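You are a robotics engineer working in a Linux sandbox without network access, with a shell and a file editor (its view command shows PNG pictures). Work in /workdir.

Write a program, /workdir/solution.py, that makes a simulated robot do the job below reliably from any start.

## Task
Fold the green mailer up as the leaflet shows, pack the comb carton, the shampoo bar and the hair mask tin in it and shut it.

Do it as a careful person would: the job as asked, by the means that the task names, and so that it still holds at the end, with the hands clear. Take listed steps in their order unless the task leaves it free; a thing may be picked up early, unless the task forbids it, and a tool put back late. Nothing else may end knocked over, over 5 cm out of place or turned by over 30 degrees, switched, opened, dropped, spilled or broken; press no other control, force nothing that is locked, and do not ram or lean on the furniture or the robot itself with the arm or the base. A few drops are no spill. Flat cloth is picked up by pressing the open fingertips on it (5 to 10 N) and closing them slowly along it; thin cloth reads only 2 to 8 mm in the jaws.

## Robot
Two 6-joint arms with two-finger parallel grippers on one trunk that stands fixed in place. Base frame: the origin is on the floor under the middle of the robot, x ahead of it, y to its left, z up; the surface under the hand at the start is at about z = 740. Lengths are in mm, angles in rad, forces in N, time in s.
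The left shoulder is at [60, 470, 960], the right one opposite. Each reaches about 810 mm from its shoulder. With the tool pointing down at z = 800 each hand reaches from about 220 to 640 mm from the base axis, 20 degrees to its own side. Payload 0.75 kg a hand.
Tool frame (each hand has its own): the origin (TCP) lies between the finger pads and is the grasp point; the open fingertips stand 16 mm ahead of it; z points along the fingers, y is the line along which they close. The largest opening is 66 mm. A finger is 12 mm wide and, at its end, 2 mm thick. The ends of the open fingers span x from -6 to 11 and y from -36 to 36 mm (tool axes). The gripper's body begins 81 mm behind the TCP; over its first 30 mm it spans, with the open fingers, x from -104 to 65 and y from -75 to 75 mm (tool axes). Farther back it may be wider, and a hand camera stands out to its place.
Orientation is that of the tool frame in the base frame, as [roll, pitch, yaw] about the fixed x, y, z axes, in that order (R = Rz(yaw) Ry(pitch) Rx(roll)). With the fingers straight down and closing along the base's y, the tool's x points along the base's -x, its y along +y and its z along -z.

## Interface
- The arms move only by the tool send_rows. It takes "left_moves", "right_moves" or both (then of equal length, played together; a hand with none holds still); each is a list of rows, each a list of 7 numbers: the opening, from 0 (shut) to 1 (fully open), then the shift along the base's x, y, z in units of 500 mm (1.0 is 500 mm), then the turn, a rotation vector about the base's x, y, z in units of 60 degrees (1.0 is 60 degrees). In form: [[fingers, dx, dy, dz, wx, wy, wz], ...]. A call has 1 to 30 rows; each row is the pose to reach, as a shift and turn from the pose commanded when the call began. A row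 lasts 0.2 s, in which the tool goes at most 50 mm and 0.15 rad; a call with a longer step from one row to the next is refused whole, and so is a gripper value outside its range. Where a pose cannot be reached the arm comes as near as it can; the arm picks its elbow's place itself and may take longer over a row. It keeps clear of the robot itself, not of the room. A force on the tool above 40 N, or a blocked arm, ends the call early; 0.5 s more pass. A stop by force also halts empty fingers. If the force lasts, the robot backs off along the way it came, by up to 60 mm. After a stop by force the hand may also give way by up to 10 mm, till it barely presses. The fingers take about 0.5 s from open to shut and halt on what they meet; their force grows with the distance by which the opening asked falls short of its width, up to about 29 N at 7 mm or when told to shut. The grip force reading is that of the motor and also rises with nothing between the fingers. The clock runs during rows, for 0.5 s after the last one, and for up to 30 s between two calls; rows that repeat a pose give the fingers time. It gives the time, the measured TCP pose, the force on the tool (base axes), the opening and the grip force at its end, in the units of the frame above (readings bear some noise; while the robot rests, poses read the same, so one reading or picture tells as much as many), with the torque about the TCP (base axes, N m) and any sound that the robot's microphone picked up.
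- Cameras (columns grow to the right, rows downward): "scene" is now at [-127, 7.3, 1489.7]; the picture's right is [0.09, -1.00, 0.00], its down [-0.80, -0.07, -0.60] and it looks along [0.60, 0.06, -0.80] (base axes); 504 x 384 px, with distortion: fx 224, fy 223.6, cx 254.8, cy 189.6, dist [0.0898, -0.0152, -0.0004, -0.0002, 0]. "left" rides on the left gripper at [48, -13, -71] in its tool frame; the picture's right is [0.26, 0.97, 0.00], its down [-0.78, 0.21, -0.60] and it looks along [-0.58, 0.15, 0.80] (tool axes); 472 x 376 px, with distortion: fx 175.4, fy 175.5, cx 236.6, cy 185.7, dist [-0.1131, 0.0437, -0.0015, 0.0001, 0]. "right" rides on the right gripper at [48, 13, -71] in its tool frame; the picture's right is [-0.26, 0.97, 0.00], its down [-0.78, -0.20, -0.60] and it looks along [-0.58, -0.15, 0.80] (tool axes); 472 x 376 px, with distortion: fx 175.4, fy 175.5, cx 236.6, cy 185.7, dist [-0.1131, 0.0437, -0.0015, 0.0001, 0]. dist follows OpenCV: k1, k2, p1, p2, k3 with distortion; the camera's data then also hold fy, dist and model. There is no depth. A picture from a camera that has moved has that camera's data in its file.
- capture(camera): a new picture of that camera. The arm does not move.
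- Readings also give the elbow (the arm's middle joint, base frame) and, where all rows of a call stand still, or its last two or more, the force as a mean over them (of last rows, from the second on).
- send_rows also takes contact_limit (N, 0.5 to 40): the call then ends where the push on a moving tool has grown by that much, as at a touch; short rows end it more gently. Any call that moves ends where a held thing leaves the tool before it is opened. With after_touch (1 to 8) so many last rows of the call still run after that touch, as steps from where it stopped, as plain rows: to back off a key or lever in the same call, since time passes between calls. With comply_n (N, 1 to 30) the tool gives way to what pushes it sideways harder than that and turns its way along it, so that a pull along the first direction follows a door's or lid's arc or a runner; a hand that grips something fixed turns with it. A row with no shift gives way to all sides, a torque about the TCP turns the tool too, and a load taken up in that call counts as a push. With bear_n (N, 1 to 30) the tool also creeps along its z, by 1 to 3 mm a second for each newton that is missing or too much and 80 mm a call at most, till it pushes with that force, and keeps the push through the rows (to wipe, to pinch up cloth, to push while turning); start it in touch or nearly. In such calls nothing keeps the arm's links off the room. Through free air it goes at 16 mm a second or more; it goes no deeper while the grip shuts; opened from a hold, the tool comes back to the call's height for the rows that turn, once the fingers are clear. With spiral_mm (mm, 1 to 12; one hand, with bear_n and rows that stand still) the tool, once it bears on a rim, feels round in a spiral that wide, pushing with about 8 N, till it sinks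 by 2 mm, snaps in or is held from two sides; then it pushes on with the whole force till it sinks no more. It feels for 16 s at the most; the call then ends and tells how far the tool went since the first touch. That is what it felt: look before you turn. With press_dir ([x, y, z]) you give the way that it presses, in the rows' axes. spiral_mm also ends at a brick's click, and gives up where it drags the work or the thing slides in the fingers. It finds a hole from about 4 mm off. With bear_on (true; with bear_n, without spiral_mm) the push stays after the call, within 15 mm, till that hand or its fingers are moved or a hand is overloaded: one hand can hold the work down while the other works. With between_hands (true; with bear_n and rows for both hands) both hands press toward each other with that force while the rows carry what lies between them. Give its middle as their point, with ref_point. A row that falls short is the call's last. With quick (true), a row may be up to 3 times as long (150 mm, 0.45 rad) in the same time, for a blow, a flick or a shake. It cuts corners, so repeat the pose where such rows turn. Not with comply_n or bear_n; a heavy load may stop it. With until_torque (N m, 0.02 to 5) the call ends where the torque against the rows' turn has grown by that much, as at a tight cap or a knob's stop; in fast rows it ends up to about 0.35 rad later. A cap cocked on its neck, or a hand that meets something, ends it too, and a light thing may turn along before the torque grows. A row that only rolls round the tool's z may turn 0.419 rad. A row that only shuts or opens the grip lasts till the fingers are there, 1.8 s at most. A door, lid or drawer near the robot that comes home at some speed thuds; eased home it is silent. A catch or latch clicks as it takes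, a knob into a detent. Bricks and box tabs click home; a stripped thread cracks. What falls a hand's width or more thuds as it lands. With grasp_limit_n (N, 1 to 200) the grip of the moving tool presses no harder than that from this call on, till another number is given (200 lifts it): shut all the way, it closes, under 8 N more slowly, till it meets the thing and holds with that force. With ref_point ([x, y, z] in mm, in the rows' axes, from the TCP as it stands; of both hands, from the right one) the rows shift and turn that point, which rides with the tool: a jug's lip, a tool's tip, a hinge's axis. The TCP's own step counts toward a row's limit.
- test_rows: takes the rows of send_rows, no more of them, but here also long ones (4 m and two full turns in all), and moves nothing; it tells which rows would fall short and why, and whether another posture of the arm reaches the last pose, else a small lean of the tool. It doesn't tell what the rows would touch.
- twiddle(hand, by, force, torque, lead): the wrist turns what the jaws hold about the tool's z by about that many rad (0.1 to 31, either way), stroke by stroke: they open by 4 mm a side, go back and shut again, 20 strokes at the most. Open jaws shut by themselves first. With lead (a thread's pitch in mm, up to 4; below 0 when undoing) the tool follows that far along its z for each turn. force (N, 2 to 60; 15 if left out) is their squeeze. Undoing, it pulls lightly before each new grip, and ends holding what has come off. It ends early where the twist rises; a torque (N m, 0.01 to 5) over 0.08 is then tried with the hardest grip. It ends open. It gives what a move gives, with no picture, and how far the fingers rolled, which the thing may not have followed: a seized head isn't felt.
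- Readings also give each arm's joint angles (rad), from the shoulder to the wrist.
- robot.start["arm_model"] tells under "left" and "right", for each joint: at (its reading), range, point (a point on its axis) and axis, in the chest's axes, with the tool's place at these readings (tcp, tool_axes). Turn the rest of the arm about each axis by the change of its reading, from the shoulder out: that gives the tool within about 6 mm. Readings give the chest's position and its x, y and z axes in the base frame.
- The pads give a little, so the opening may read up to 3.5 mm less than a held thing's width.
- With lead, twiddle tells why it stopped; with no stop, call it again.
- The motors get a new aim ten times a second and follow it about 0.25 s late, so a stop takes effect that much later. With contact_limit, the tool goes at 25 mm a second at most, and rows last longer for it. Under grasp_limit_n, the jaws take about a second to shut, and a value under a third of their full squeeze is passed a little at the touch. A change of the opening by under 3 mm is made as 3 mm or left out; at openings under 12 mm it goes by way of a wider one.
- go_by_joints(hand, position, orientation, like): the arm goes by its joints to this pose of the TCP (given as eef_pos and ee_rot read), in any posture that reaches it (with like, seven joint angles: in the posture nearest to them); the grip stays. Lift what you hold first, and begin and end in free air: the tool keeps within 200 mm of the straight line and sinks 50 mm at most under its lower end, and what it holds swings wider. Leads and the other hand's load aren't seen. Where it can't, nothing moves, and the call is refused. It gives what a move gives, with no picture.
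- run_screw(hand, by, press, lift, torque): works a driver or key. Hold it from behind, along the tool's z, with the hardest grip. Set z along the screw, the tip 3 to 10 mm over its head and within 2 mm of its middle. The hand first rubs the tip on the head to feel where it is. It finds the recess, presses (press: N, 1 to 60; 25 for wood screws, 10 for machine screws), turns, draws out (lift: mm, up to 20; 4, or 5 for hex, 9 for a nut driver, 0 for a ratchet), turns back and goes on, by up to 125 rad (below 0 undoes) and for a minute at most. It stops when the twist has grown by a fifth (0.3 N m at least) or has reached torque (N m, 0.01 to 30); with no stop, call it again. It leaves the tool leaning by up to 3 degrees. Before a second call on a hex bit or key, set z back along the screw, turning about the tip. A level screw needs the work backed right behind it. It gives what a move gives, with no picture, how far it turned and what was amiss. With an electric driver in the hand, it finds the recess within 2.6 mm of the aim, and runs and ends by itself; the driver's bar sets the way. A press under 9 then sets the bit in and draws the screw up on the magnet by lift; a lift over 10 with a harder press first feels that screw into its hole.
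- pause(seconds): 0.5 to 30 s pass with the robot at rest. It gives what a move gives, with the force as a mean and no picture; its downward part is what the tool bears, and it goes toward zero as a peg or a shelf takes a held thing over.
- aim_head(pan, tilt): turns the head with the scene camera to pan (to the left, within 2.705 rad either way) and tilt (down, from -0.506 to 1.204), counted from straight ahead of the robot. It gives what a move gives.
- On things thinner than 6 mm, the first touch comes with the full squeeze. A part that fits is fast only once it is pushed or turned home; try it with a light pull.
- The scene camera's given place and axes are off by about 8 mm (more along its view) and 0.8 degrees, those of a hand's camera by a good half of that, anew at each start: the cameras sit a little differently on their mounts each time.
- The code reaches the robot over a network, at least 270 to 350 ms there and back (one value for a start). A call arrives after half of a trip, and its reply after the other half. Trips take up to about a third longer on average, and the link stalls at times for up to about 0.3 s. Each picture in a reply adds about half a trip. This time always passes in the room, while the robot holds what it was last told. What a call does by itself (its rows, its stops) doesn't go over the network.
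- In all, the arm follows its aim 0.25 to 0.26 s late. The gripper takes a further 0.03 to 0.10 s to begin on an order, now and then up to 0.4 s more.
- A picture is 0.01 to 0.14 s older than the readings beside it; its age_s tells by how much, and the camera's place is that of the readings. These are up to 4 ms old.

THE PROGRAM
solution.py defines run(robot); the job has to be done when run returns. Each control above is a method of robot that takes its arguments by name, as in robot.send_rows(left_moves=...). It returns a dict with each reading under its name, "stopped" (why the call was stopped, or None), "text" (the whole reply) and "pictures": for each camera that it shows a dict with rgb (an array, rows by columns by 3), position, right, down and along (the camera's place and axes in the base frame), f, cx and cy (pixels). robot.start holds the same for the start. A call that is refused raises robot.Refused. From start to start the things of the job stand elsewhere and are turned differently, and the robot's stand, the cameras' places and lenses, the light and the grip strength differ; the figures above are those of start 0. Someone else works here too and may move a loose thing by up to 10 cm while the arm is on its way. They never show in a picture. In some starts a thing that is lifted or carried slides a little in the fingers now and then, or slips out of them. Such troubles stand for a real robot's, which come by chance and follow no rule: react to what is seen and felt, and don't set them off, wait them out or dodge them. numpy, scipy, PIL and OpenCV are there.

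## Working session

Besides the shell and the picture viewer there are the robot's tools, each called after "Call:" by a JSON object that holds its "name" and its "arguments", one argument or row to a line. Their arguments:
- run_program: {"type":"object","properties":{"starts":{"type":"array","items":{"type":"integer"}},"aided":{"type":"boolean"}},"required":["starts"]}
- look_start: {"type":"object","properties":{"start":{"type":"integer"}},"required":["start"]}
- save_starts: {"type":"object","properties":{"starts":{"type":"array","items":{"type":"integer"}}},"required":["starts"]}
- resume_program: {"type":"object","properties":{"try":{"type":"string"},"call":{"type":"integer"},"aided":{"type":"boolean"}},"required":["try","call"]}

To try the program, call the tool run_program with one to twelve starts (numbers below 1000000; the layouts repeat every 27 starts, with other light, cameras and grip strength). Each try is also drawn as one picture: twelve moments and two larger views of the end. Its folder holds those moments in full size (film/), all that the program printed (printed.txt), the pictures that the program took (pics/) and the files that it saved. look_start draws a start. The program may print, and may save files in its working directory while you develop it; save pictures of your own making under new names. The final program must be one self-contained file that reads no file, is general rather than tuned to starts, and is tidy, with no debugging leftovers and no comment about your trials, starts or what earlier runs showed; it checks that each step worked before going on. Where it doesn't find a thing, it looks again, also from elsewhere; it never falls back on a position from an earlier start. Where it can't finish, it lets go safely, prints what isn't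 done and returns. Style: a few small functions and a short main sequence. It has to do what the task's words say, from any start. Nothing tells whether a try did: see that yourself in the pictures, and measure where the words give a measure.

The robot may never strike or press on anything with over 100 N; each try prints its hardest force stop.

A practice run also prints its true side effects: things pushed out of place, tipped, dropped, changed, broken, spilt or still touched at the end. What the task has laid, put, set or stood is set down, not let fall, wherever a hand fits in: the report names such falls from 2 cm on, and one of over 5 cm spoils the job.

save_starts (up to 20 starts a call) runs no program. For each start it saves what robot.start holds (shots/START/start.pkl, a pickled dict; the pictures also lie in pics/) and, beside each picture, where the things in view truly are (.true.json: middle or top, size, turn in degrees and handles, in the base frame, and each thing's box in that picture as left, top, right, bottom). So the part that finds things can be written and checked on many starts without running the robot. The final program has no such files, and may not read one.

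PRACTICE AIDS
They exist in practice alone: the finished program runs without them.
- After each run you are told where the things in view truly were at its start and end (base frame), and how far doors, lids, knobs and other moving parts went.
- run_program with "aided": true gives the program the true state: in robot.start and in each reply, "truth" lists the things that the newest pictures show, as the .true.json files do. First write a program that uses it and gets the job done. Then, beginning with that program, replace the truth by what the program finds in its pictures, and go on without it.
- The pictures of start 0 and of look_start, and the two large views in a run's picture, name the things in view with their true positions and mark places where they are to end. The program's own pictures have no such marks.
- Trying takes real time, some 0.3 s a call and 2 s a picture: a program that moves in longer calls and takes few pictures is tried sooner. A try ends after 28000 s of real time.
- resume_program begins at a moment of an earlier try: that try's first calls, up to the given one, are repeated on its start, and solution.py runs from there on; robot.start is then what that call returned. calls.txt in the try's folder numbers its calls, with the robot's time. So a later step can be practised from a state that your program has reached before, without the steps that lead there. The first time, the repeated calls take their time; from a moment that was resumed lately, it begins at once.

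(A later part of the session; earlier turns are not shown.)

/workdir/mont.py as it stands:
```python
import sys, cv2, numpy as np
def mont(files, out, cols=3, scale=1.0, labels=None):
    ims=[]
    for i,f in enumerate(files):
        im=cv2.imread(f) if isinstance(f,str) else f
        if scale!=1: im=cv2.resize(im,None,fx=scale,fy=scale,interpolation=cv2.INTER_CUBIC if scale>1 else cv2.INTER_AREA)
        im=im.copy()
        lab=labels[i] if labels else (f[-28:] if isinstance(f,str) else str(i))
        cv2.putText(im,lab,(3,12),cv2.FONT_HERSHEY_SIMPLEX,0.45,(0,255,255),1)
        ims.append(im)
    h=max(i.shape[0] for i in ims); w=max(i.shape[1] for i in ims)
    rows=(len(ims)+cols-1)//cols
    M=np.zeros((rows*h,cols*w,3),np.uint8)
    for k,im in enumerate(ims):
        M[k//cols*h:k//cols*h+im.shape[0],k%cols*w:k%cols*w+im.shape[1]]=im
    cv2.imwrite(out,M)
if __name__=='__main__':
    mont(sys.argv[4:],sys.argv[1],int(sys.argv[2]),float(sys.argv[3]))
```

View /workdir/v/a.png

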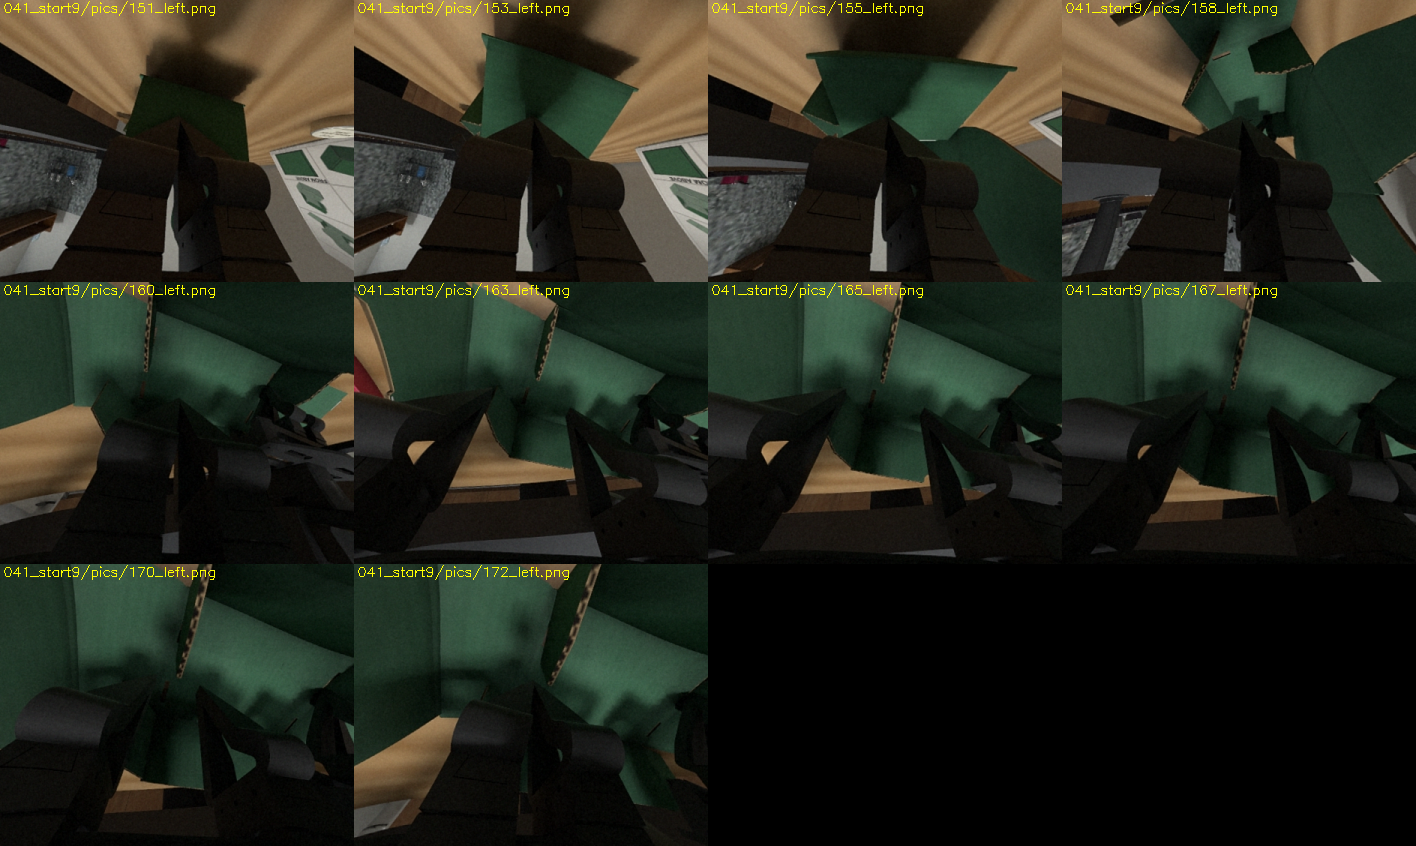

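```bash
cd /workdir; p=runs/041_start9/pics; python3 - <<'EOF'
import cv2,numpy as np
from mont import mont
f=['runs/041_start9/pics/%d_left.png'%i for i in (132,134,137,139,141,143)]
mont([np.uint8(255*(cv2.imread(x)/255.)**.6)[20:300,70:400] for x in f],'v/a.png',3,1.3,[x[-12:] for x in f])
EOF
```

```text
(no output)
```

View /workdir/v/a.png

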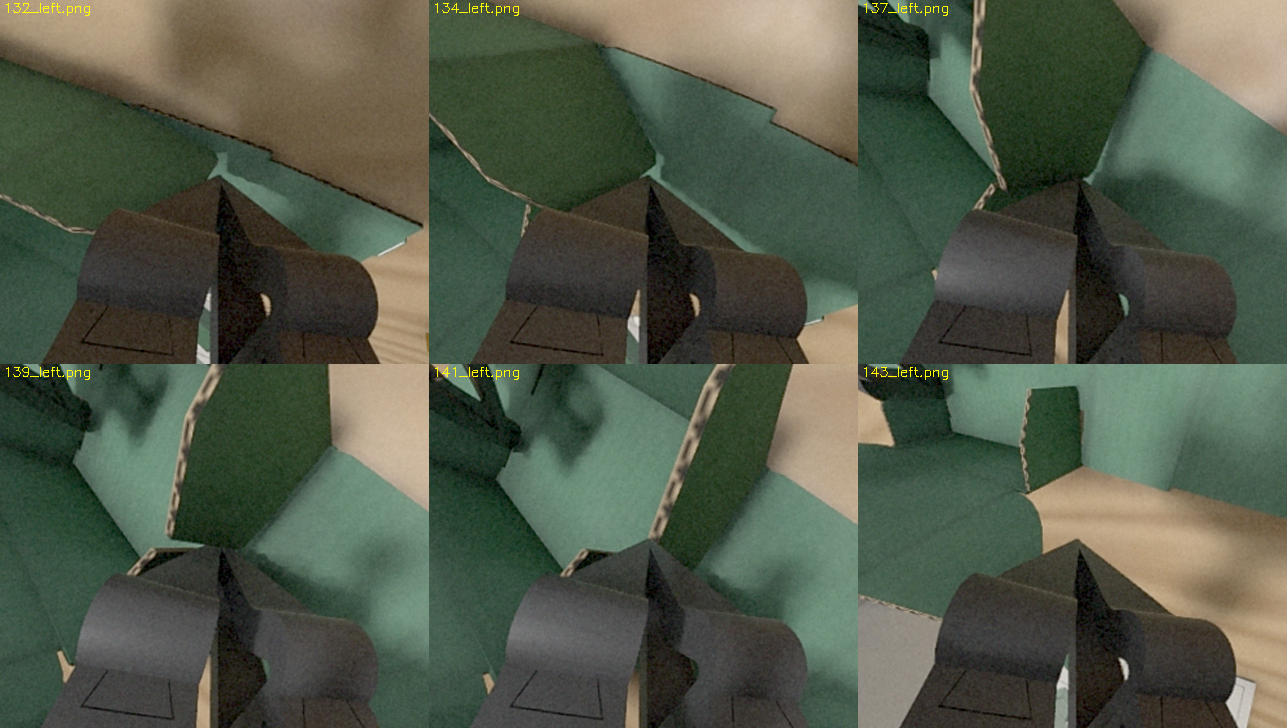

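```bash
cd /workdir && ls && wc -l src/*.py dev.py && cat src/a_geom.py src/b_arm.py
```

```text
an4.py
best.py
build.sh
cal.pkl
cal1.py
cal2.pkl
cal2.py
cam.py
chk.py
dev.py
dev0.py
dry.py
e1.py
e10.py
e11.py
e12.py
e13.py
e14.py
e15.py
e16.py
e17.py
e18.py
e19.py
e2.py
e20.py
e21.py
e22.py
e23.py
e3.py
e4.py
e5.py
e6.py
e7.py
e8.py
e9.py
go.sh
hand.py
jt.py
kin.py
last.sh
lay.py
lf.py
lg.py
lib.py
m1.py
m2.py
m3.py
mont.py
pics
pv.sh
res.py
runs
shots
solution.py
src
start0
t.py
tpl.pkl
tpl0.py
v
vis.py
xlib.py
xlib0.py
  132 src/a_geom.py
  165 src/b_arm.py
   39 src/c_model.py
  123 src/c_see.py
  102 src/c_track.py
  102 src/d_cal.py
  236 src/e_fold.py
   75 dev.py
  974 total
import cv2
import numpy as np
from scipy.ndimage import map_coordinates
from scipy.spatial.transform import Rotation

# ---------------------------------------------------------------- geometry

X, Y, Z = np.eye(3)
LEFT, RIGHT = HANDS = ("left", "right")
SIDE = {LEFT: 1, RIGHT: -1}
TABLE = 740.0
DOWN = np.diag([-1.0, 1.0, -1.0])


class Failed(Exception):
    """A step did not work and cannot be made good."""


def unit(v):
    v = np.asarray(v, float)
    return v / np.linalg.norm(v)


def turn(vector):
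    return cv2.Rodrigues(np.asarray(vector, float))[0]


def rot(axis, degrees):
    return turn(unit(axis) * np.radians(degrees))


def turn_vector(R):
    return Rotation.from_matrix(R).as_rotvec()


def frame(z, x):
    z = unit(z)
    x = unit(np.asarray(x, float) - np.dot(x, z) * z)
    return np.column_stack([x, np.cross(z, x), z])


def pose(p=(0, 0, 0), R=np.eye(3)):
    T = np.eye(4)
    T[:3, :3], T[:3, 3] = R, p
    return T


def small(v):
    """The pose of a shift (mm) and a turn vector (degrees)."""
    return pose(v[:3], turn(np.radians(v[3:])))


def flat(x, y, yaw):
    return pose([x, y, TABLE], rot(Z, yaw))


def inv(T):
    return pose(-T[:3, :3].T @ T[:3, 3], T[:3, :3].T)


def apply(T, points):
    return np.asarray(points, float) @ T[:3, :3].T + T[:3, 3]


def diff(A, B):
    """Shift (mm) and turn (degrees) from A to B, in their common axes."""
    return np.r_[B[:3, 3] - A[:3, 3], np.degrees(turn_vector(B[:3, :3] @ A[:3, :3].T))]


def local(A, B):
    return diff(np.eye(4), inv(A) @ B)


def between(A, B, u):
    d = diff(A, B) * u
    return pose(A[:3, 3] + d[:3], turn(np.radians(d[3:])) @ A[:3, :3])


def sin(degrees):
    return np.sin(np.radians(degrees))


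def cos(degrees):
    return np.cos(np.radians(degrees))


def descend(residuals, x, rounds):
    """Gauss-Newton; after the first rounds, residuals far over 3 count less."""
    for i in range(rounds):
        r = residuals(x)
        J = np.column_stack([(residuals(x + e) - r) / 1e-3 for e in np.eye(len(x)) * 1e-3])
        w = 1 / np.hypot(1, r / 3) if i > 1 else np.ones(len(r))
        x = x - np.linalg.solve(J.T @ (J * w[:, None]), J.T @ (w * r))
    return x


# -------------------------------------------------------------- kinematics

LIMITS = np.array([[-3.054, 3.054], [-1.815, 1.222], [0.035, 3.107],
                   [-3.054, 3.054], [-1.833, 2.199], [-3.054, 3.054]])
LINKS = np.array([[0, 0, 0], [59.6, 0, 300], [0, 0, 200], [0, 0, 100], [0, 0, 104.7], [0, 0, 95]])


def shoulder(hand):
    return np.array([60.0, 470.0 * SIDE[hand], 960.0])


def forward(hand, q):
    roll, p, R = -SIDE[hand] * Z, shoulder(hand), np.eye(3)
    for axis, angle, link in zip((roll, Y, Y, roll, Y, roll), q, LINKS):
        R = R @ turn(axis * angle)
        p = p + R @ link
    return pose(p, R)


def inverse(hand, T):
    """Joint angles for a tool pose; beyond its reach the arm is stretched out."""
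    w = T[:3, 3] - 199.7 * T[:3, 2] - shoulder(hand)
    a, b, bend = np.hypot(59.6, 300), 300.0, np.arctan2(59.6, 300)
    d = min(np.linalg.norm(w), a + b - 1e-6)
    pan = np.arctan2(w[1], w[0])
    lift = np.arctan2(np.hypot(*w[:2]), w[2]) - np.arccos((a * a + d * d - b * b) / (2 * a * d)) - bend
    elbow = np.pi - np.arccos((a * a + b * b - d * d) / (2 * a * b)) + bend
    M = (turn(Z * pan) @ turn(Y * (lift + elbow))).T @ T[:3, :3]
    s = -SIDE[hand]
    return np.array([s * pan, lift, elbow, s * np.arctan2(M[1, 2], M[0, 2]),
                     np.arccos(np.clip(M[2, 2], -1, 1)), s * np.arctan2(M[2, 1], -M[2, 0])])


def margin(q):
    """How far (rad) a posture is from the joints' ends, a straight elbow and a straight wrist."""
    return min((q - LIMITS[:, 0]).min(), (LIMITS[:, 1] - q).min(), q[2] - 0.3, q[4] - 0.1)


# ------------------------------------------------------------------ motion

CAMERA = {h: pose([48, -13 * s, -71], frame([-0.576, 0.153 * s, 0.803], [0.256 * s, 0.967, 0]))
          for h, s in SIDE.items()}
ERROR_SPREAD = np.array([1, 1, 1, 4, 2, 3] + [6] * 3 + [0.5] * 3 + [3] * 3 + [0.3] * 3, float)
OPEN = 66.0
STIFFNESS = np.degrees([4500, 4500, 4500, 2000, 2000, 2000])
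TIP = np.array([2.5, 0, 16])
WORK = pose([330, 0, TABLE])


def true_tool(hand, q, errors):
    """Where the tool truly is at read joint angles, given the joint and stand errors."""
    return WORK @ small(errors[6:12]) @ inv(WORK) @ forward(hand, q + np.radians(errors[:6]))


def true_camera(hand, q, errors):
    return true_tool(hand, q, errors) @ CAMERA[hand] @ small(errors[12:])


def sag_and_friction(q):
    """By how much (rad) each joint hangs behind its command, and how wide its dead band is."""
    elbow = 306 * np.sin(q[1] + 0.196)
    load = 0.0078 * elbow + 0.0123 * (elbow + 300 * np.sin(q[1] + q[2]))
    return (np.radians([0, 0.19 * load, 0.27, 0, 0, 0]),
            np.radians([0.15, 0.35 + 0.11 * load, 0.42, 0.15, 0.22, 0.22]))


class Arm:
    """One arm: its calibration, where it is meant to be, and what it was last told."""

    def __init__(self, name, reading):
        self.name = name
        self.errors = np.zeros(18)
        self.read(reading)
        self.aim = self.q.copy()
        self.sent = forward(name, self.q)
        self.trim = np.zeros(6)
        self.opening = OPEN
        self.push = np.zeros(3)

    def read(self, reading):
        axes = Rotation.from_euler("xyz", reading[self.name + "_ee_rot"]).as_matrix()
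        self.q = inverse(self.name, pose(reading[self.name + "_eef_pos"], axes))
        self.gap = reading[self.name + "_finger_gap"]
        self.force = np.array(reading[self.name + "_wrist_force"])

    def joints(self, T):
        """The joint readings at which the tool truly stands at T."""
        stand = WORK @ small(self.errors[6:12]) @ inv(WORK)
        return inverse(self.name, inv(stand) @ T) - np.radians(self.errors[:6])

    @property
    def tool(self):
        return true_tool(self.name, self.q, self.errors)

    @property
    def goal(self):
        return true_tool(self.name, self.aim, self.errors)

    def give(self, q, push):
        """By how much the joints have to be led for the fingertips to push with a force."""
        if not push.any():
            return np.zeros(6)
        tips = np.array([apply(forward(self.name, q + e), TIP) for e in np.eye(7, 6) * 1e-4])
        return (tips[:6] - tips[6]) / 1e-4 @ push / STIFFNESS

    def commands(self, start, rows):
        """Poses to command for queued rows: each joint is led by its sag, its friction and the push."""
        at, lead, poses = start, np.zeros(6), []
        for q, _, push in rows:
            sag, friction = sag_and_friction(q)
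            q = q + self.give(q, push)
            moving = abs(q - at) > 0.0012
            lead, at = np.where(moving, np.sign(q - at), lead), np.where(moving, q, at)
            poses.append(forward(self.name, q - sag + self.trim + lead * friction))
        return poses


class Rig:
    """Both arms. Moves are queued as true tool poses and sent together."""

    def __init__(self, robot):
        self.robot = robot
        self.arms = {h: Arm(h, robot.start) for h in HANDS}
        self.queue, self.origin = [], None
        self.heard = ""

    def __getitem__(self, hand):
        return self.arms[hand]

    def take(self, reply):
        self.reply = reply
        for arm in self.arms.values():
            arm.read(reply)

    def home(self, hand, T):
        """Goes to a pose by the joints, which also tells exactly what is commanded."""
        self.run()
        arm = self[hand]
        self.take(self.robot.go_by_joints(hand=hand, position=T[:3, 3].tolist(),
                                          orientation=Rotation.from_matrix(T[:3, :3]).as_euler("xyz").tolist()))
        arm.sent, arm.aim = T, arm.q.copy()

    def go(self, paths, speed=120, opening=None, push=None, rest=0):
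        """Queues a move. A path is a pose, reached straight, or a function of 0..1 that gives poses."""
        if not self.queue:
            self.origin = {h: self[h].aim + self[h].give(self[h].aim, self[h].push) for h in HANDS}
        tracks, cost = {}, np.zeros(24)
        for hand, path in paths.items():
            if not callable(path):
                path = lambda u, A=self[hand].goal, B=path: between(A, B, u)
            poses = [self[hand].goal] + [path(u) for u in np.arange(1, 25) / 24]
            track = np.array([self[hand].aim] + [self[hand].joints(T) for T in poses[1:]])
            if min(map(margin, track[1:])) < 0.02 or abs(np.diff(track, axis=0)).max() > 1:
                raise Failed(f"the {hand} hand cannot reach {poses[-1][:3, 3].round()}")
            steps = np.array([diff(A, B) for A, B in zip(poses, poses[1:])])
            cost = np.max([cost, np.linalg.norm(steps[:, :3], axis=1) / (0.2 * speed),
                           np.linalg.norm(steps[:, 3:], axis=1) / min(5.0, 0.08 * speed),
                           abs(np.diff(track, axis=0)).max(1) / 0.2], axis=0)
            tracks[hand] = track
        for hand, width in (opening or {}).items():
            self[hand].opening = width
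        for hand, force in (push or {}).items():
            self[hand].push = np.array(force, float)
        time = np.r_[0, np.cumsum(cost + 1e-6)]
        for t in np.linspace(0, time[-1], int(time[-1]) + 2)[1:].tolist() + [time[-1]] * rest:
            for hand, track in tracks.items():
                self[hand].aim = np.array([np.interp(t, time, joint) for joint in track.T])
            self.queue.append({h: (self[h].aim, self[h].opening, self[h].push) for h in HANDS})

    def run(self, **options):
        """Sends what is queued."""
        queue, self.queue = self.queue, []
        if not queue:
            return
        poses = {h: [self[h].sent] + self[h].commands(self.origin[h], [row[h] for row in queue]) for h in HANDS}
        rows = []
        for i, row in enumerate(queue):
            steps = np.array([diff(poses[h][i], poses[h][i + 1]) for h in HANDS]).reshape(2, 2, 3)
            parts = int((np.linalg.norm(steps, axis=2) / [48, 8]).max()) + 1
            rows += [{h: (row[h][1], between(poses[h][i], poses[h][i + 1], (k + 1) / parts)) for h in HANDS}
                     for k in range(parts)]
        for i in range(0, len(rows), 30):
            moves = {}
            for hand, arm in self.arms.items():
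                part = [row[hand] for row in rows[i:i + 30]]
                moves[hand + "_moves"] = [[width / OPEN, *diff(arm.sent, T) / [500, 500, 500, 60, 60, 60]]
                                          for width, T in part]
                arm.sent = part[-1][1]
            self.take(self.robot.send_rows(**moves, **options))
            if self.reply["stopped"] or "short by" in self.reply["text"]:
                raise Failed(self.reply["stopped"] or "short")

    def settle(self, hand):
        """Lets a free hand come to rest, so that its next move is led from where it truly is."""
        self.go({}, rest=1)
        self.run()
        self[hand].aim = self[hand].q.copy()

    def look(self, camera):
        self.run()
        return self.robot.capture(camera=camera)["pictures"][camera]
```

```bash
cd /workdir && cat src/c_model.py src/c_track.py src/e_fold.py
```

```text
# ------------------------------------------------------------ mailer model
# The mailer's own frame: origin under the middle of its floor, x to its right, y to its lid.

def mirrored(half):
    return half + [(-x, y) for x, y in half[::-1]]


def panel_table():
    """name: (parent, point of the crease, direction in which the panel lies from it, outline)."""
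    table = {
        "floor": (None, (0, 0), (0, 1), mirrored([(93, -59), (93, 59)])),
        "front": ("floor", (0, -59), (0, -1), mirrored([(10, -130), (90, -130), (90, -59)])),
        "back": ("floor", (0, 59), (0, 1), mirrored([(90, 59), (90, 130)])),
        "lid": ("back", (0, 130), (0, 1), mirrored([(82, 130), (82, 245)])),
        "tuck": ("lid", (0, 245), (0, 1), mirrored([(76, 245), (76, 290), (73.6, 299), (67, 305.6), (58, 308)]))}
    ear = [(90, 62.5), (143, 62.5), (143, 111), (118, 126.5), (90, 128)]
    for side, s in (("right", 1), ("left", -1)):
        for name, parent, outline in (
                ("front ear", "front", [(x, -y) for x, y in ear[::-1]]), ("back ear", "back", ear),
                ("outer", "floor", [(93, -60.5), (164, -60.5), (164, 60.5), (93, 60.5)]),
                ("top", side + " outer", [(164, -57), (171, -57), (171, 57), (164, 57)]),
                ("inner", side + " top", [(171, -55), (241, -55), (241, 55), (171, 55)]),
                ("wing", "lid", [(82, 133), (96, 136), (108, 142), (125, 157), (143, 180), (143, 215), (82, 237)])):
            table[f"{side} {name}"] = (parent, (s * outline[0][0], 0), (s, 0), [(s * x, y) for x, y in outline[::s]])
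    return table


PANELS = panel_table()


def panel_poses(angles):
    """For each panel, the move from its place in the flat blank to its place at these crease angles."""
    poses = {None: np.eye(4)}
    for name, (parent, point, way, _) in PANELS.items():
        crease = pose([*point, 1.5])
        poses[name] = poses[parent] @ crease @ pose(R=rot([way[1], -way[0], 0], angles.get(name, 0))) @ inv(crease)
    return poses


# ------------------------------------------- the partly folded mailer's pose

def rays_of(picture, pixels):
    """Unit rays, in the camera's axes, through pixels."""
    if not len(pixels):
        return np.zeros((0, 3))
    K = np.array([[picture["f"], 0, picture["cx"]], [0, picture.get("fy", picture["f"]), picture["cy"]], [0, 0, 1]])
    flat_rays = cv2.undistortPointsIter(np.array(pixels, float).reshape(-1, 1, 2), K, np.array(picture["dist"], float),
                                        None, None, (cv2.TERM_CRITERIA_COUNT, 20, 0))[:, 0]
    rays = np.c_[flat_rays, np.ones(len(flat_rays))]
    return rays / np.linalg.norm(rays, axis=1, keepdims=True)


def green_border(picture, most=500):
    """The pixels at which the mailer's green meets the table's wood, and the way out of the green there."""
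    green = greenness(picture)
    mask = np.uint8(green > 0.03)
    rows, columns = np.nonzero(mask - cv2.erode(mask, cv2.getStructuringElement(cv2.MORPH_CROSS, (3, 3))))
    slope = np.stack(np.gradient(cv2.GaussianBlur(green, (0, 0), 1.3))[::-1], -1)[rows, columns]
    out = -slope / (np.linalg.norm(slope, axis=1, keepdims=True) + 1e-9)
    pixels = np.c_[columns, rows]
    line = lambda steps: pixels[:, None] + np.array(steps)[:, None] * out[:, None]
    g = sample(green, line([-2, 3, 5, 7]), np.nan)
    d = sample(picture["rgb"] @ np.array([-1.0, 1, 0]), line(np.arange(-2, 3.1, 0.5)))
    inside = np.clip((d - d[:, -1:]) / np.maximum(d[:, :1] - d[:, -1:], 1), 0, 1).sum(1) * 0.5 - 2.25
    good = np.flatnonzero((g[:, 0] > 0.1) & (g[:, 1:].max(1) < -0.05))
    good = good[::len(good) // most + 1]
    return pixels[good] + inside[good, None] * out[good], out[good]


SLOTS = [[(x - 2.4, y - 13), (x + 2.4, y - 13), (x + 2.4, y + 13), (x - 2.4, y + 13)]
         for x in (-85.9, 85.9) for y in (-31.5, 31.5)]
CORNERS = np.array([[[*outline[min(i, len(outline) - 1)], 0, 1] for i in range(10)]
                    for outline in SLOTS + [panel[3] for panel in PANELS.values()]], float)


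def beyond(poses, eye, rays):
    """By what angle each ray from eye passes outside each panel; below 0 it meets the panel."""
    poses = poses[[0] * len(SLOTS) + list(range(len(poses)))]
    facing = np.sign(np.einsum("pi,pi->p", eye - poses[:, :3, 3], poses[:, :3, 2]) - CARD / 2)
    corners = CORNERS + np.where(facing > 0, CARD, 0)[:, None, None] * np.array([0, 0, 1, 0])
    corners = np.einsum("pij,pkj->pki", poses[:, :3], corners) - eye
    normals = np.cross(corners, np.roll(corners, -1, 1)) * facing[:, None, None]
    size = np.linalg.norm(normals, axis=2, keepdims=True)
    slots, panels = np.split((normals / (size + 1e-9) @ rays.T - (size < 1e-6)).max(1), [len(SLOTS)])
    panels[0] = np.maximum(panels[0], -slots.min(0))
    return panels


class View:
    """A picture with the true pose of its camera."""

    def __init__(self, picture, camera):
        self.picture, self.camera = picture, camera
        border, out = green_border(picture)
        self.rays = rays_of(picture, border)
        self.out = rays_of(picture, border + out) - self.rays
        self.pixel = np.linalg.norm(self.out, axis=1)

    def misses(self, poses, shift=np.zeros(6), step=0.0):
        """By how many pixels the border, moved out by step, lies outside the panels."""
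        camera = self.camera @ small(shift)
        rays = self.rays + np.reshape(step, (-1, 1)) * self.out
        return beyond(poses, camera[:3, 3], rays @ camera[:3, :3].T).min(0) / self.pixel


def placed(box, angles):
    poses = panel_poses(angles)
    return box @ np.array([poses[name] for name in PANELS])


def fit_mailer(views, box, angles, doubts, slide=10):
    """The pose and crease angles that fit the views, their standard errors, and the share of the border that fits."""
    names = list(doubts)
    scale = np.array([slide, slide, slide / 2.5] + [doubts[name] for name in names])
    n, wobble = len(scale), np.array([0.7] * 3 + [0.2] * 3)

    def state(x):
        dx, dy, yaw, *folds = x[:n] * scale
        return (box @ small([dx, dy, 0, 0, 0, yaw]),
                {**angles, **{name: angles.get(name, 0) + fold for name, fold in zip(names, folds)}})

    x = np.zeros(n + 6 * len(views))
    for width in (16, 16, 12, 8, 8, 5, 3, 2, 1.5, 1.5):
        models = [placed(*state(x + e)) for e in np.eye(n + 1, len(x), -1) * 0.01]
        H, slope, fitting = np.eye(len(x)), x.copy(), []
        for i, view in enumerate(views):
            own = slice(n + 6 * i, n + 6 * i + 6)
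            r = view.misses(models[0], x[own] * wobble)
            J = np.zeros((len(r), len(x)))
            J[:, :n] = np.transpose([view.misses(model, x[own] * wobble) - r for model in models[1:]]) / 0.01
            J[:, own] = np.transpose([view.misses(models[0], (x[own] + e) * wobble) - r for e in np.eye(6) * 0.1]) / 0.1
            open_beyond = view.misses(models[0], x[own] * wobble, 4 - np.minimum(r, 0)) > np.maximum(r, 0) + 1
            w = open_beyond / (1 + (r / width) ** 2) ** 2 / (2 + width) ** 2 * (abs(J).max(1, initial=0) < 150)
            H += J.T @ (J * w[:, None])
            slope += J.T @ (w * r)
            fitting += list(open_beyond & (abs(r) < 2))
        x -= np.linalg.solve(H, slope)
    errors = np.sqrt(np.diag(np.linalg.inv(H)))[:n] * scale
    return *state(x), dict(zip(["x", "y", "yaw"] + names, errors)), np.mean(fitting or 0)


# ----------------------------------------------------------------- folding

STATION_FRONT = flat(360, -50, -142)
STATION = {LEFT: flat(380, -60, -118), RIGHT: flat(410, -20, -65)}


def axes(lean, toward, camera):
    """Tool axes: the fingers point down, by lean degrees towards one compass direction; the camera is on another."""
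    return rot(Z, toward) @ rot(Y, -lean) @ DOWN @ rot(Z, toward + 180 - camera)


def tip_at(point, R, tip=TIP):
    return pose(np.array(point, float) - R @ tip, R)


def lower_tip(R, opening):
    return TIP - np.sign(R[2, 1]) * (opening / 2 + 1) * Y


def mix(a, b, u):
    return a + (b - a) * u


def through(points, u):
    """The point at 0..1 of a line through evenly timed points."""
    return np.array([np.interp(u, np.linspace(0, 1, len(points)), column) for column in np.transpose(points)])


class Job:
    def __init__(self, rig, box):
        self.rig, self.box, self.angles = rig, box, {}

    def on(self, name, angles):
        """The pose of a panel, with some creases at other angles than they have."""
        return self.box @ panel_poses({**self.angles, **angles})[name]

    def view(self, hand):
        picture = self.rig.look(hand)
        return View(picture, true_camera(hand, joints_of(hand, picture), self.rig[hand].errors))

    def locate(self, hands=HANDS, doubts={}, slide=10):
        """Corrects the mailer's pose and the doubtful crease angles from the hands' cameras."""
        views = [self.view(hand) for hand in hands]
        self.box, self.angles, self.errors, self.share = fit_mailer(views, self.box, self.angles, doubts, slide)

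    def travel(self, hand, T, opening):
        self.rig.go({hand: by_joints(self.rig[hand], T)}, speed=200, opening={hand: opening})
        self.rig.settle(hand)

    def park(self, hand):
        self.rig.go({hand: by_joints(self.rig[hand], parked(hand))}, speed=200)

    def back_off(self, hand, distance=50, opening=None):
        arm = self.rig[hand]
        self.rig.go({}, opening={hand: arm.opening if opening is None else opening}, push={hand: [0, 0, 0]}, rest=1)
        self.rig.go({hand: arm.goal @ pose([0, 0, -distance])})

    def hold_floor(self, hand, x, y, R, force=17):
        self.travel(hand, self.box @ tip_at([x, y, 85], R), 0)
        self.rig.go({hand: self.box @ tip_at([x, y, 2], R)})
        self.rig.go({}, push={hand: [0, 0, -force]}, rest=1)

    def peel_ear(self):
        """One fingertip presses beside the right back ear's crease, the other lifts its edge by friction."""
        rig, ear = self.rig, "right back ear"
        grip = lambda angle, z, shift: pose([0, 0, z]) @ self.on(ear, {ear: angle}) @ tip_at(
            [146.5 - shift, 88, 0], axes(2.9, 180, 270), TIP - 30 * Y)
        top = max(a for a in range(25, 51, 5) if a == 25 or margin(rig[RIGHT].joints(grip(a, 6, 0))) > 0.06)
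        self.travel(RIGHT, grip(-1.5, 25, 0), 60)
        rig.go({RIGHT: grip(-1.5, -1, 0)}, speed=40)
        rig.go({}, push={RIGHT: [0, 0, -11]}, rest=1)
        self.note("down")
        rig.go({RIGHT: lambda u: grip(mix(-1.5, 2, u), -2, 2 * u)}, speed=4, opening={RIGHT: 40})
        rig.go({RIGHT: lambda u: grip(mix(2, top, u), -2, 2.5)}, speed=60)
        rig.run(grasp_limit_n=7)
        self.note("peeled %d" % top, RIGHT)
        rig.go({RIGHT: grip(top, 6, 2.5)}, opening={RIGHT: rig[RIGHT].gap + 6}, push={RIGHT: [0, 0, 0]}, rest=1)
        rig.go({RIGHT: grip(top / 2, 55, 0)})
        rig.run(grasp_limit_n=200)
        self.angles[ear] = 18
        self.locate([RIGHT], {ear: 12})

    def ear_grip(self, angle, radius=37):
        ear = "right back ear"
        return self.on(ear, {ear: angle}) @ tip_at([90 + radius, 88, 1.5], axes(90, 180, 270))

    def pinch_ear(self):
        rig, R = self.rig, axes(50, 180, 270)
        low = lambda x, z: self.box @ tip_at([x, 88, z], R, lower_tip(R, 26))
        self.travel(RIGHT, low(152, 30), 26)
        rig.go({RIGHT: low(150, 5)}, speed=60)
        rig.go({RIGHT: low(129, 5)}, speed=40)
        self.note("under", RIGHT)
        rig.go({RIGHT: self.ear_grip(40)}, speed=20, opening={RIGHT: 0}, rest=2)
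        self.note("pinched", RIGHT)
        rig.go({RIGHT: lambda u: self.ear_grip(mix(40, 90, u))})
        self.angles["right back ear"] = 90

    def carry(self, hand, goal, limit=None, lift=4):
        """Slides the held mailer over the table."""
        grip, start = inv(self.box) @ self.rig[hand].goal, self.box
        def way(u):
            box = between(start, goal, u)
            back = min(0, limit - apply(box, RIM)[:, 0].max()) if limit else 0
            return pose([back, 0, lift * min(1, 8 * u, 8 - 8 * u)]) @ box @ grip
        self.rig.go({hand: way}, speed=70)
        self.box = way(1) @ inv(grip)

    def tilt(self, hand, point, axis, degrees, grip):
        """Tips the held mailer about a line of its own frame."""
        self.rig.go({hand: self.box @ pose(point, rot(axis, degrees)) @ pose(-np.array(point, float)) @ grip}, speed=50)

    def raise_front_wall(self):
        rig, R, x = self.rig, axes(50, 55, -35), -24
        grip = inv(self.box) @ rig[RIGHT].goal
        rig.go({RIGHT: self.ear_grip(120)}, rest=3)
        rig.go({RIGHT: self.box @ grip})
        low = lambda y, z: self.box @ tip_at([x, y, z], R, lower_tip(R, 40))
        self.travel(LEFT, low(-150, 35), 40)
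        self.tilt(RIGHT, [0, 300, 0], X, -3.2, grip)
        rig.go({LEFT: low(-148, 4)}, speed=60)
        self.note("lifted", "scene", LEFT)
        rig.go({LEFT: low(-117, 4)}, speed=50)
        self.tilt(RIGHT, [0, 300, 0], X, 0, grip)
        self.back_off(RIGHT, 45, 24)
        self.angles.update({"front": 10, "right back ear": 59})
        self.box = self.box @ pose([-3, 4, 0])
        self.hold_floor(RIGHT, -12, 45, axes(25, -125, -35))
        self.locate(HANDS, {"front": 8, "right back ear": 10})
        arc = lambda angle, opening: self.box @ tip_at(
            apply(panel_poses({"front": angle})["front"], [x, -117, -1]), R, lower_tip(R, opening))
        rig.go({LEFT: lambda u: arc(mix(10, 70, u), 40)}, speed=70)
        rig.go({LEFT: arc(75, 22)}, opening={LEFT: 22})
        self.angles["front"] = 70
        self.locate(HANDS, {"front": 10})
        self.angles["front"] = 160
        rig.go({LEFT: lambda u: arc(mix(75, 165, u), 22)}, speed=70, rest=15)
        self.note("over", RIGHT)
        self.angles["front"] = 85
        rig.go({LEFT: lambda u: arc(mix(165, 80, u), 22)}, speed=100)
        self.back_off(LEFT, 70)
        self.back_off(RIGHT, 100)
        self.locate(HANDS, {"front": 12, "left front ear": 8, "right front ear": 8})

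    def back_grip(self, angle, lean=62, out=0):
        return self.on("back", {"back": angle}) @ tip_at([90, 66, 39], axes(lean, -90, 90)) @ pose([0, 0, -out])

    def raise_back_wall(self):
        """The right hand swings the wall up by its ear, and goes on holding that ear."""
        rig, ear = self.rig, "right back ear"
        aside = lambda x, z=0: self.box @ pose([x, 0, z]) @ inv(self.box)
        self.travel(RIGHT, aside(14, 45) @ self.back_grip(0, out=20), 60)
        self.locate(HANDS, {ear: 10})
        rig.go({RIGHT: aside(14) @ self.back_grip(0)})
        self.angles[ear] = 90
        rig.go({RIGHT: self.back_grip(0)}, speed=30, opening={RIGHT: 30})
        rig.go({}, opening={RIGHT: 0}, rest=4)
        self.note("pinched", RIGHT, LEFT)
        for angle, force in ((45, 0), (70, 5), (92, 10)):
            start, self.angles["back"] = self.angles.get("back", 0), angle
            rig.go({RIGHT: lambda u: self.back_grip(mix(start, angle, u))}, speed=60, push={RIGHT: [0, 0, -force]})
            self.note("back %d" % angle, LEFT, RIGHT)
        self.angles["back"] = 90

    def swing_back(self, angle, force=0):
        """Turns the back wall by its held ear; the table bears the floor."""
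        start = self.angles["back"]
        grip = inv(self.on("back", {})) @ self.rig[RIGHT].goal
        self.rig.go({RIGHT: lambda u: self.on("back", {"back": mix(start, angle, u)}) @ grip}, speed=70,
                    push={RIGHT: [0, 0, -force]})
        self.angles["back"] = angle

    def sweep_ear(self, hand, ear, keys):
        """Shut fingertips push an ear in, far enough for it to stay. keys: angle, height and tool axes, for the left side."""
        rig, s, wall = self.rig, -SIDE[hand], PANELS[ear][0]
        keys, y = np.array(keys, float), PANELS[wall][1][1]
        def at(angle, out=0):
            height, lean, *ways = (np.interp(angle, keys[:, 0], column) for column in keys.T[1:])
            point = apply(panel_poses({**self.angles, ear: angle})[ear], [s * (134 + out), y + np.sign(y) * height, -5])
            return self.box @ tip_at(point, axes(lean, *(90 + s * (90 - np.array(ways)))))
        first, last = self.angles.get(ear, 0) - 16, keys[-1, 0]
        self.travel(hand, pose([0, 0, 75 - keys[0, 1]]) @ at(first, 25), 0)
        rig.go({hand: at(first)})
        for start, end in ((first, 25), (25, 60), (60, 100), (100, 130), (130, last)):
            self.angles[ear] = end
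            rig.go({hand: lambda u: at(mix(start, end, u))}, speed=70, rest=5 * (end == last))
            self.note("ear %d" % end, hand)
        self.angles[ear] = 85
        rig.go({hand: lambda u: at(mix(last, 60, u))})
        rig.go({hand: pose([0, 0, 95 - keys[0, 1]]) @ at(60, 50)})
        self.locate([hand], {ear: 12, wall: 3})

    def fold_back_ear(self):
        self.sweep_ear(LEFT, "left back ear", [(0, 35, 52, 20, 172), (28, 35, 50, 30, 163), (50, 35, 41, 40, 150), (75, 35, 34, 50, 135),
                                               (100, 36, 30, 60, 120), (130, 38, 30, 72, 105), (165, 40, 38, 78, 95)])

    def fold_front_ear(self, hand):
        self.sweep_ear(hand, hand + " front ear", [(0, 10, 27, 56, -90), (30, 10, 30, 48, -95), (60, 10, 35, 30, -90), (90, 10, 39, 20, -78),
                                                   (120, 10, 42, 10, -65), (155, 10, 43, 0, -60)])

    def fold_side(self, hand):
        rig, s = self.rig, -SIDE[hand]
        other = HANDS[hand == LEFT]
        outer, top, inner = (f"{hand} {name}" for name in ("outer", "top", "inner"))
        def at(x, z, lean=43, opening=0, forward=0):
            R = rot(X, forward) @ axes(lean, 90 + 90 * s, 90 - s * np.interp(lean, [10, 43], [0, 90]))
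            return self.box @ tip_at([s * (x + opening / 2), -15 + 1.2 * forward, z], R)
        arc = lambda angle, r, lean=43: at(93 + r * cos(angle) + 3, r * sin(angle), lean)
        grip = inv(self.box) @ rig[other].goal
        self.travel(hand, at(262, 45), 0)
        self.tilt(other, [-s * 93, 0, 0], Y, -s * 5, grip)
        rig.go({hand: at(258, 5)}, speed=60)
        self.note("lifted", hand)
        rig.go({hand: at(230, 5)}, speed=50)
        rig.go({hand: arc(12, 132)}, speed=50)
        self.tilt(other, [-s * 93, 0, 0], Y, 0, grip)
        self.note("under", hand)
        for points in ([(12, 132), (28, 126), (42, 110)], [(42, 110), (55, 85), (68, 62)], [(68, 62, 43), (92, 55, 38)]):
            self.angles[outer] = points[-1][0]
            rig.go({hand: lambda u: arc(*through(points, u))}, speed=70)
            self.note("outer %d" % self.angles[outer], hand)
        rig.go({hand: at(97, 118, 30)}, speed=80)
        self.note("up", hand)
        self.angles.update({top: 45, inner: 45})
        rig.go({hand: lambda u: at(*through([(97, 118, 30), (72, 114, 22), (54, 98, 12), (52, 78, 5)], u), forward=8 * u)}, speed=70)
        self.note("over", hand, other)
        rig.go({hand: at(54, 78, 0, 64, 8)}, opening={hand: 64}, rest=1)
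        self.note("opened", hand)
        for x, z, opening in ((44, 58, 64), (48, 42, 52), (62, 29, 35)):
            rig.go({hand: at(x, z, 0, opening, 8)}, speed=50, opening={hand: opening})
            self.note("down %d" % z, hand)
        self.angles.update({outer: 90, top: 90, inner: 90})
        rig.go({hand: at(84, 22, 0, 11, 8)}, speed=50, opening={hand: 0}, rest=4)
        self.note("shut", hand, other, "scene")
```

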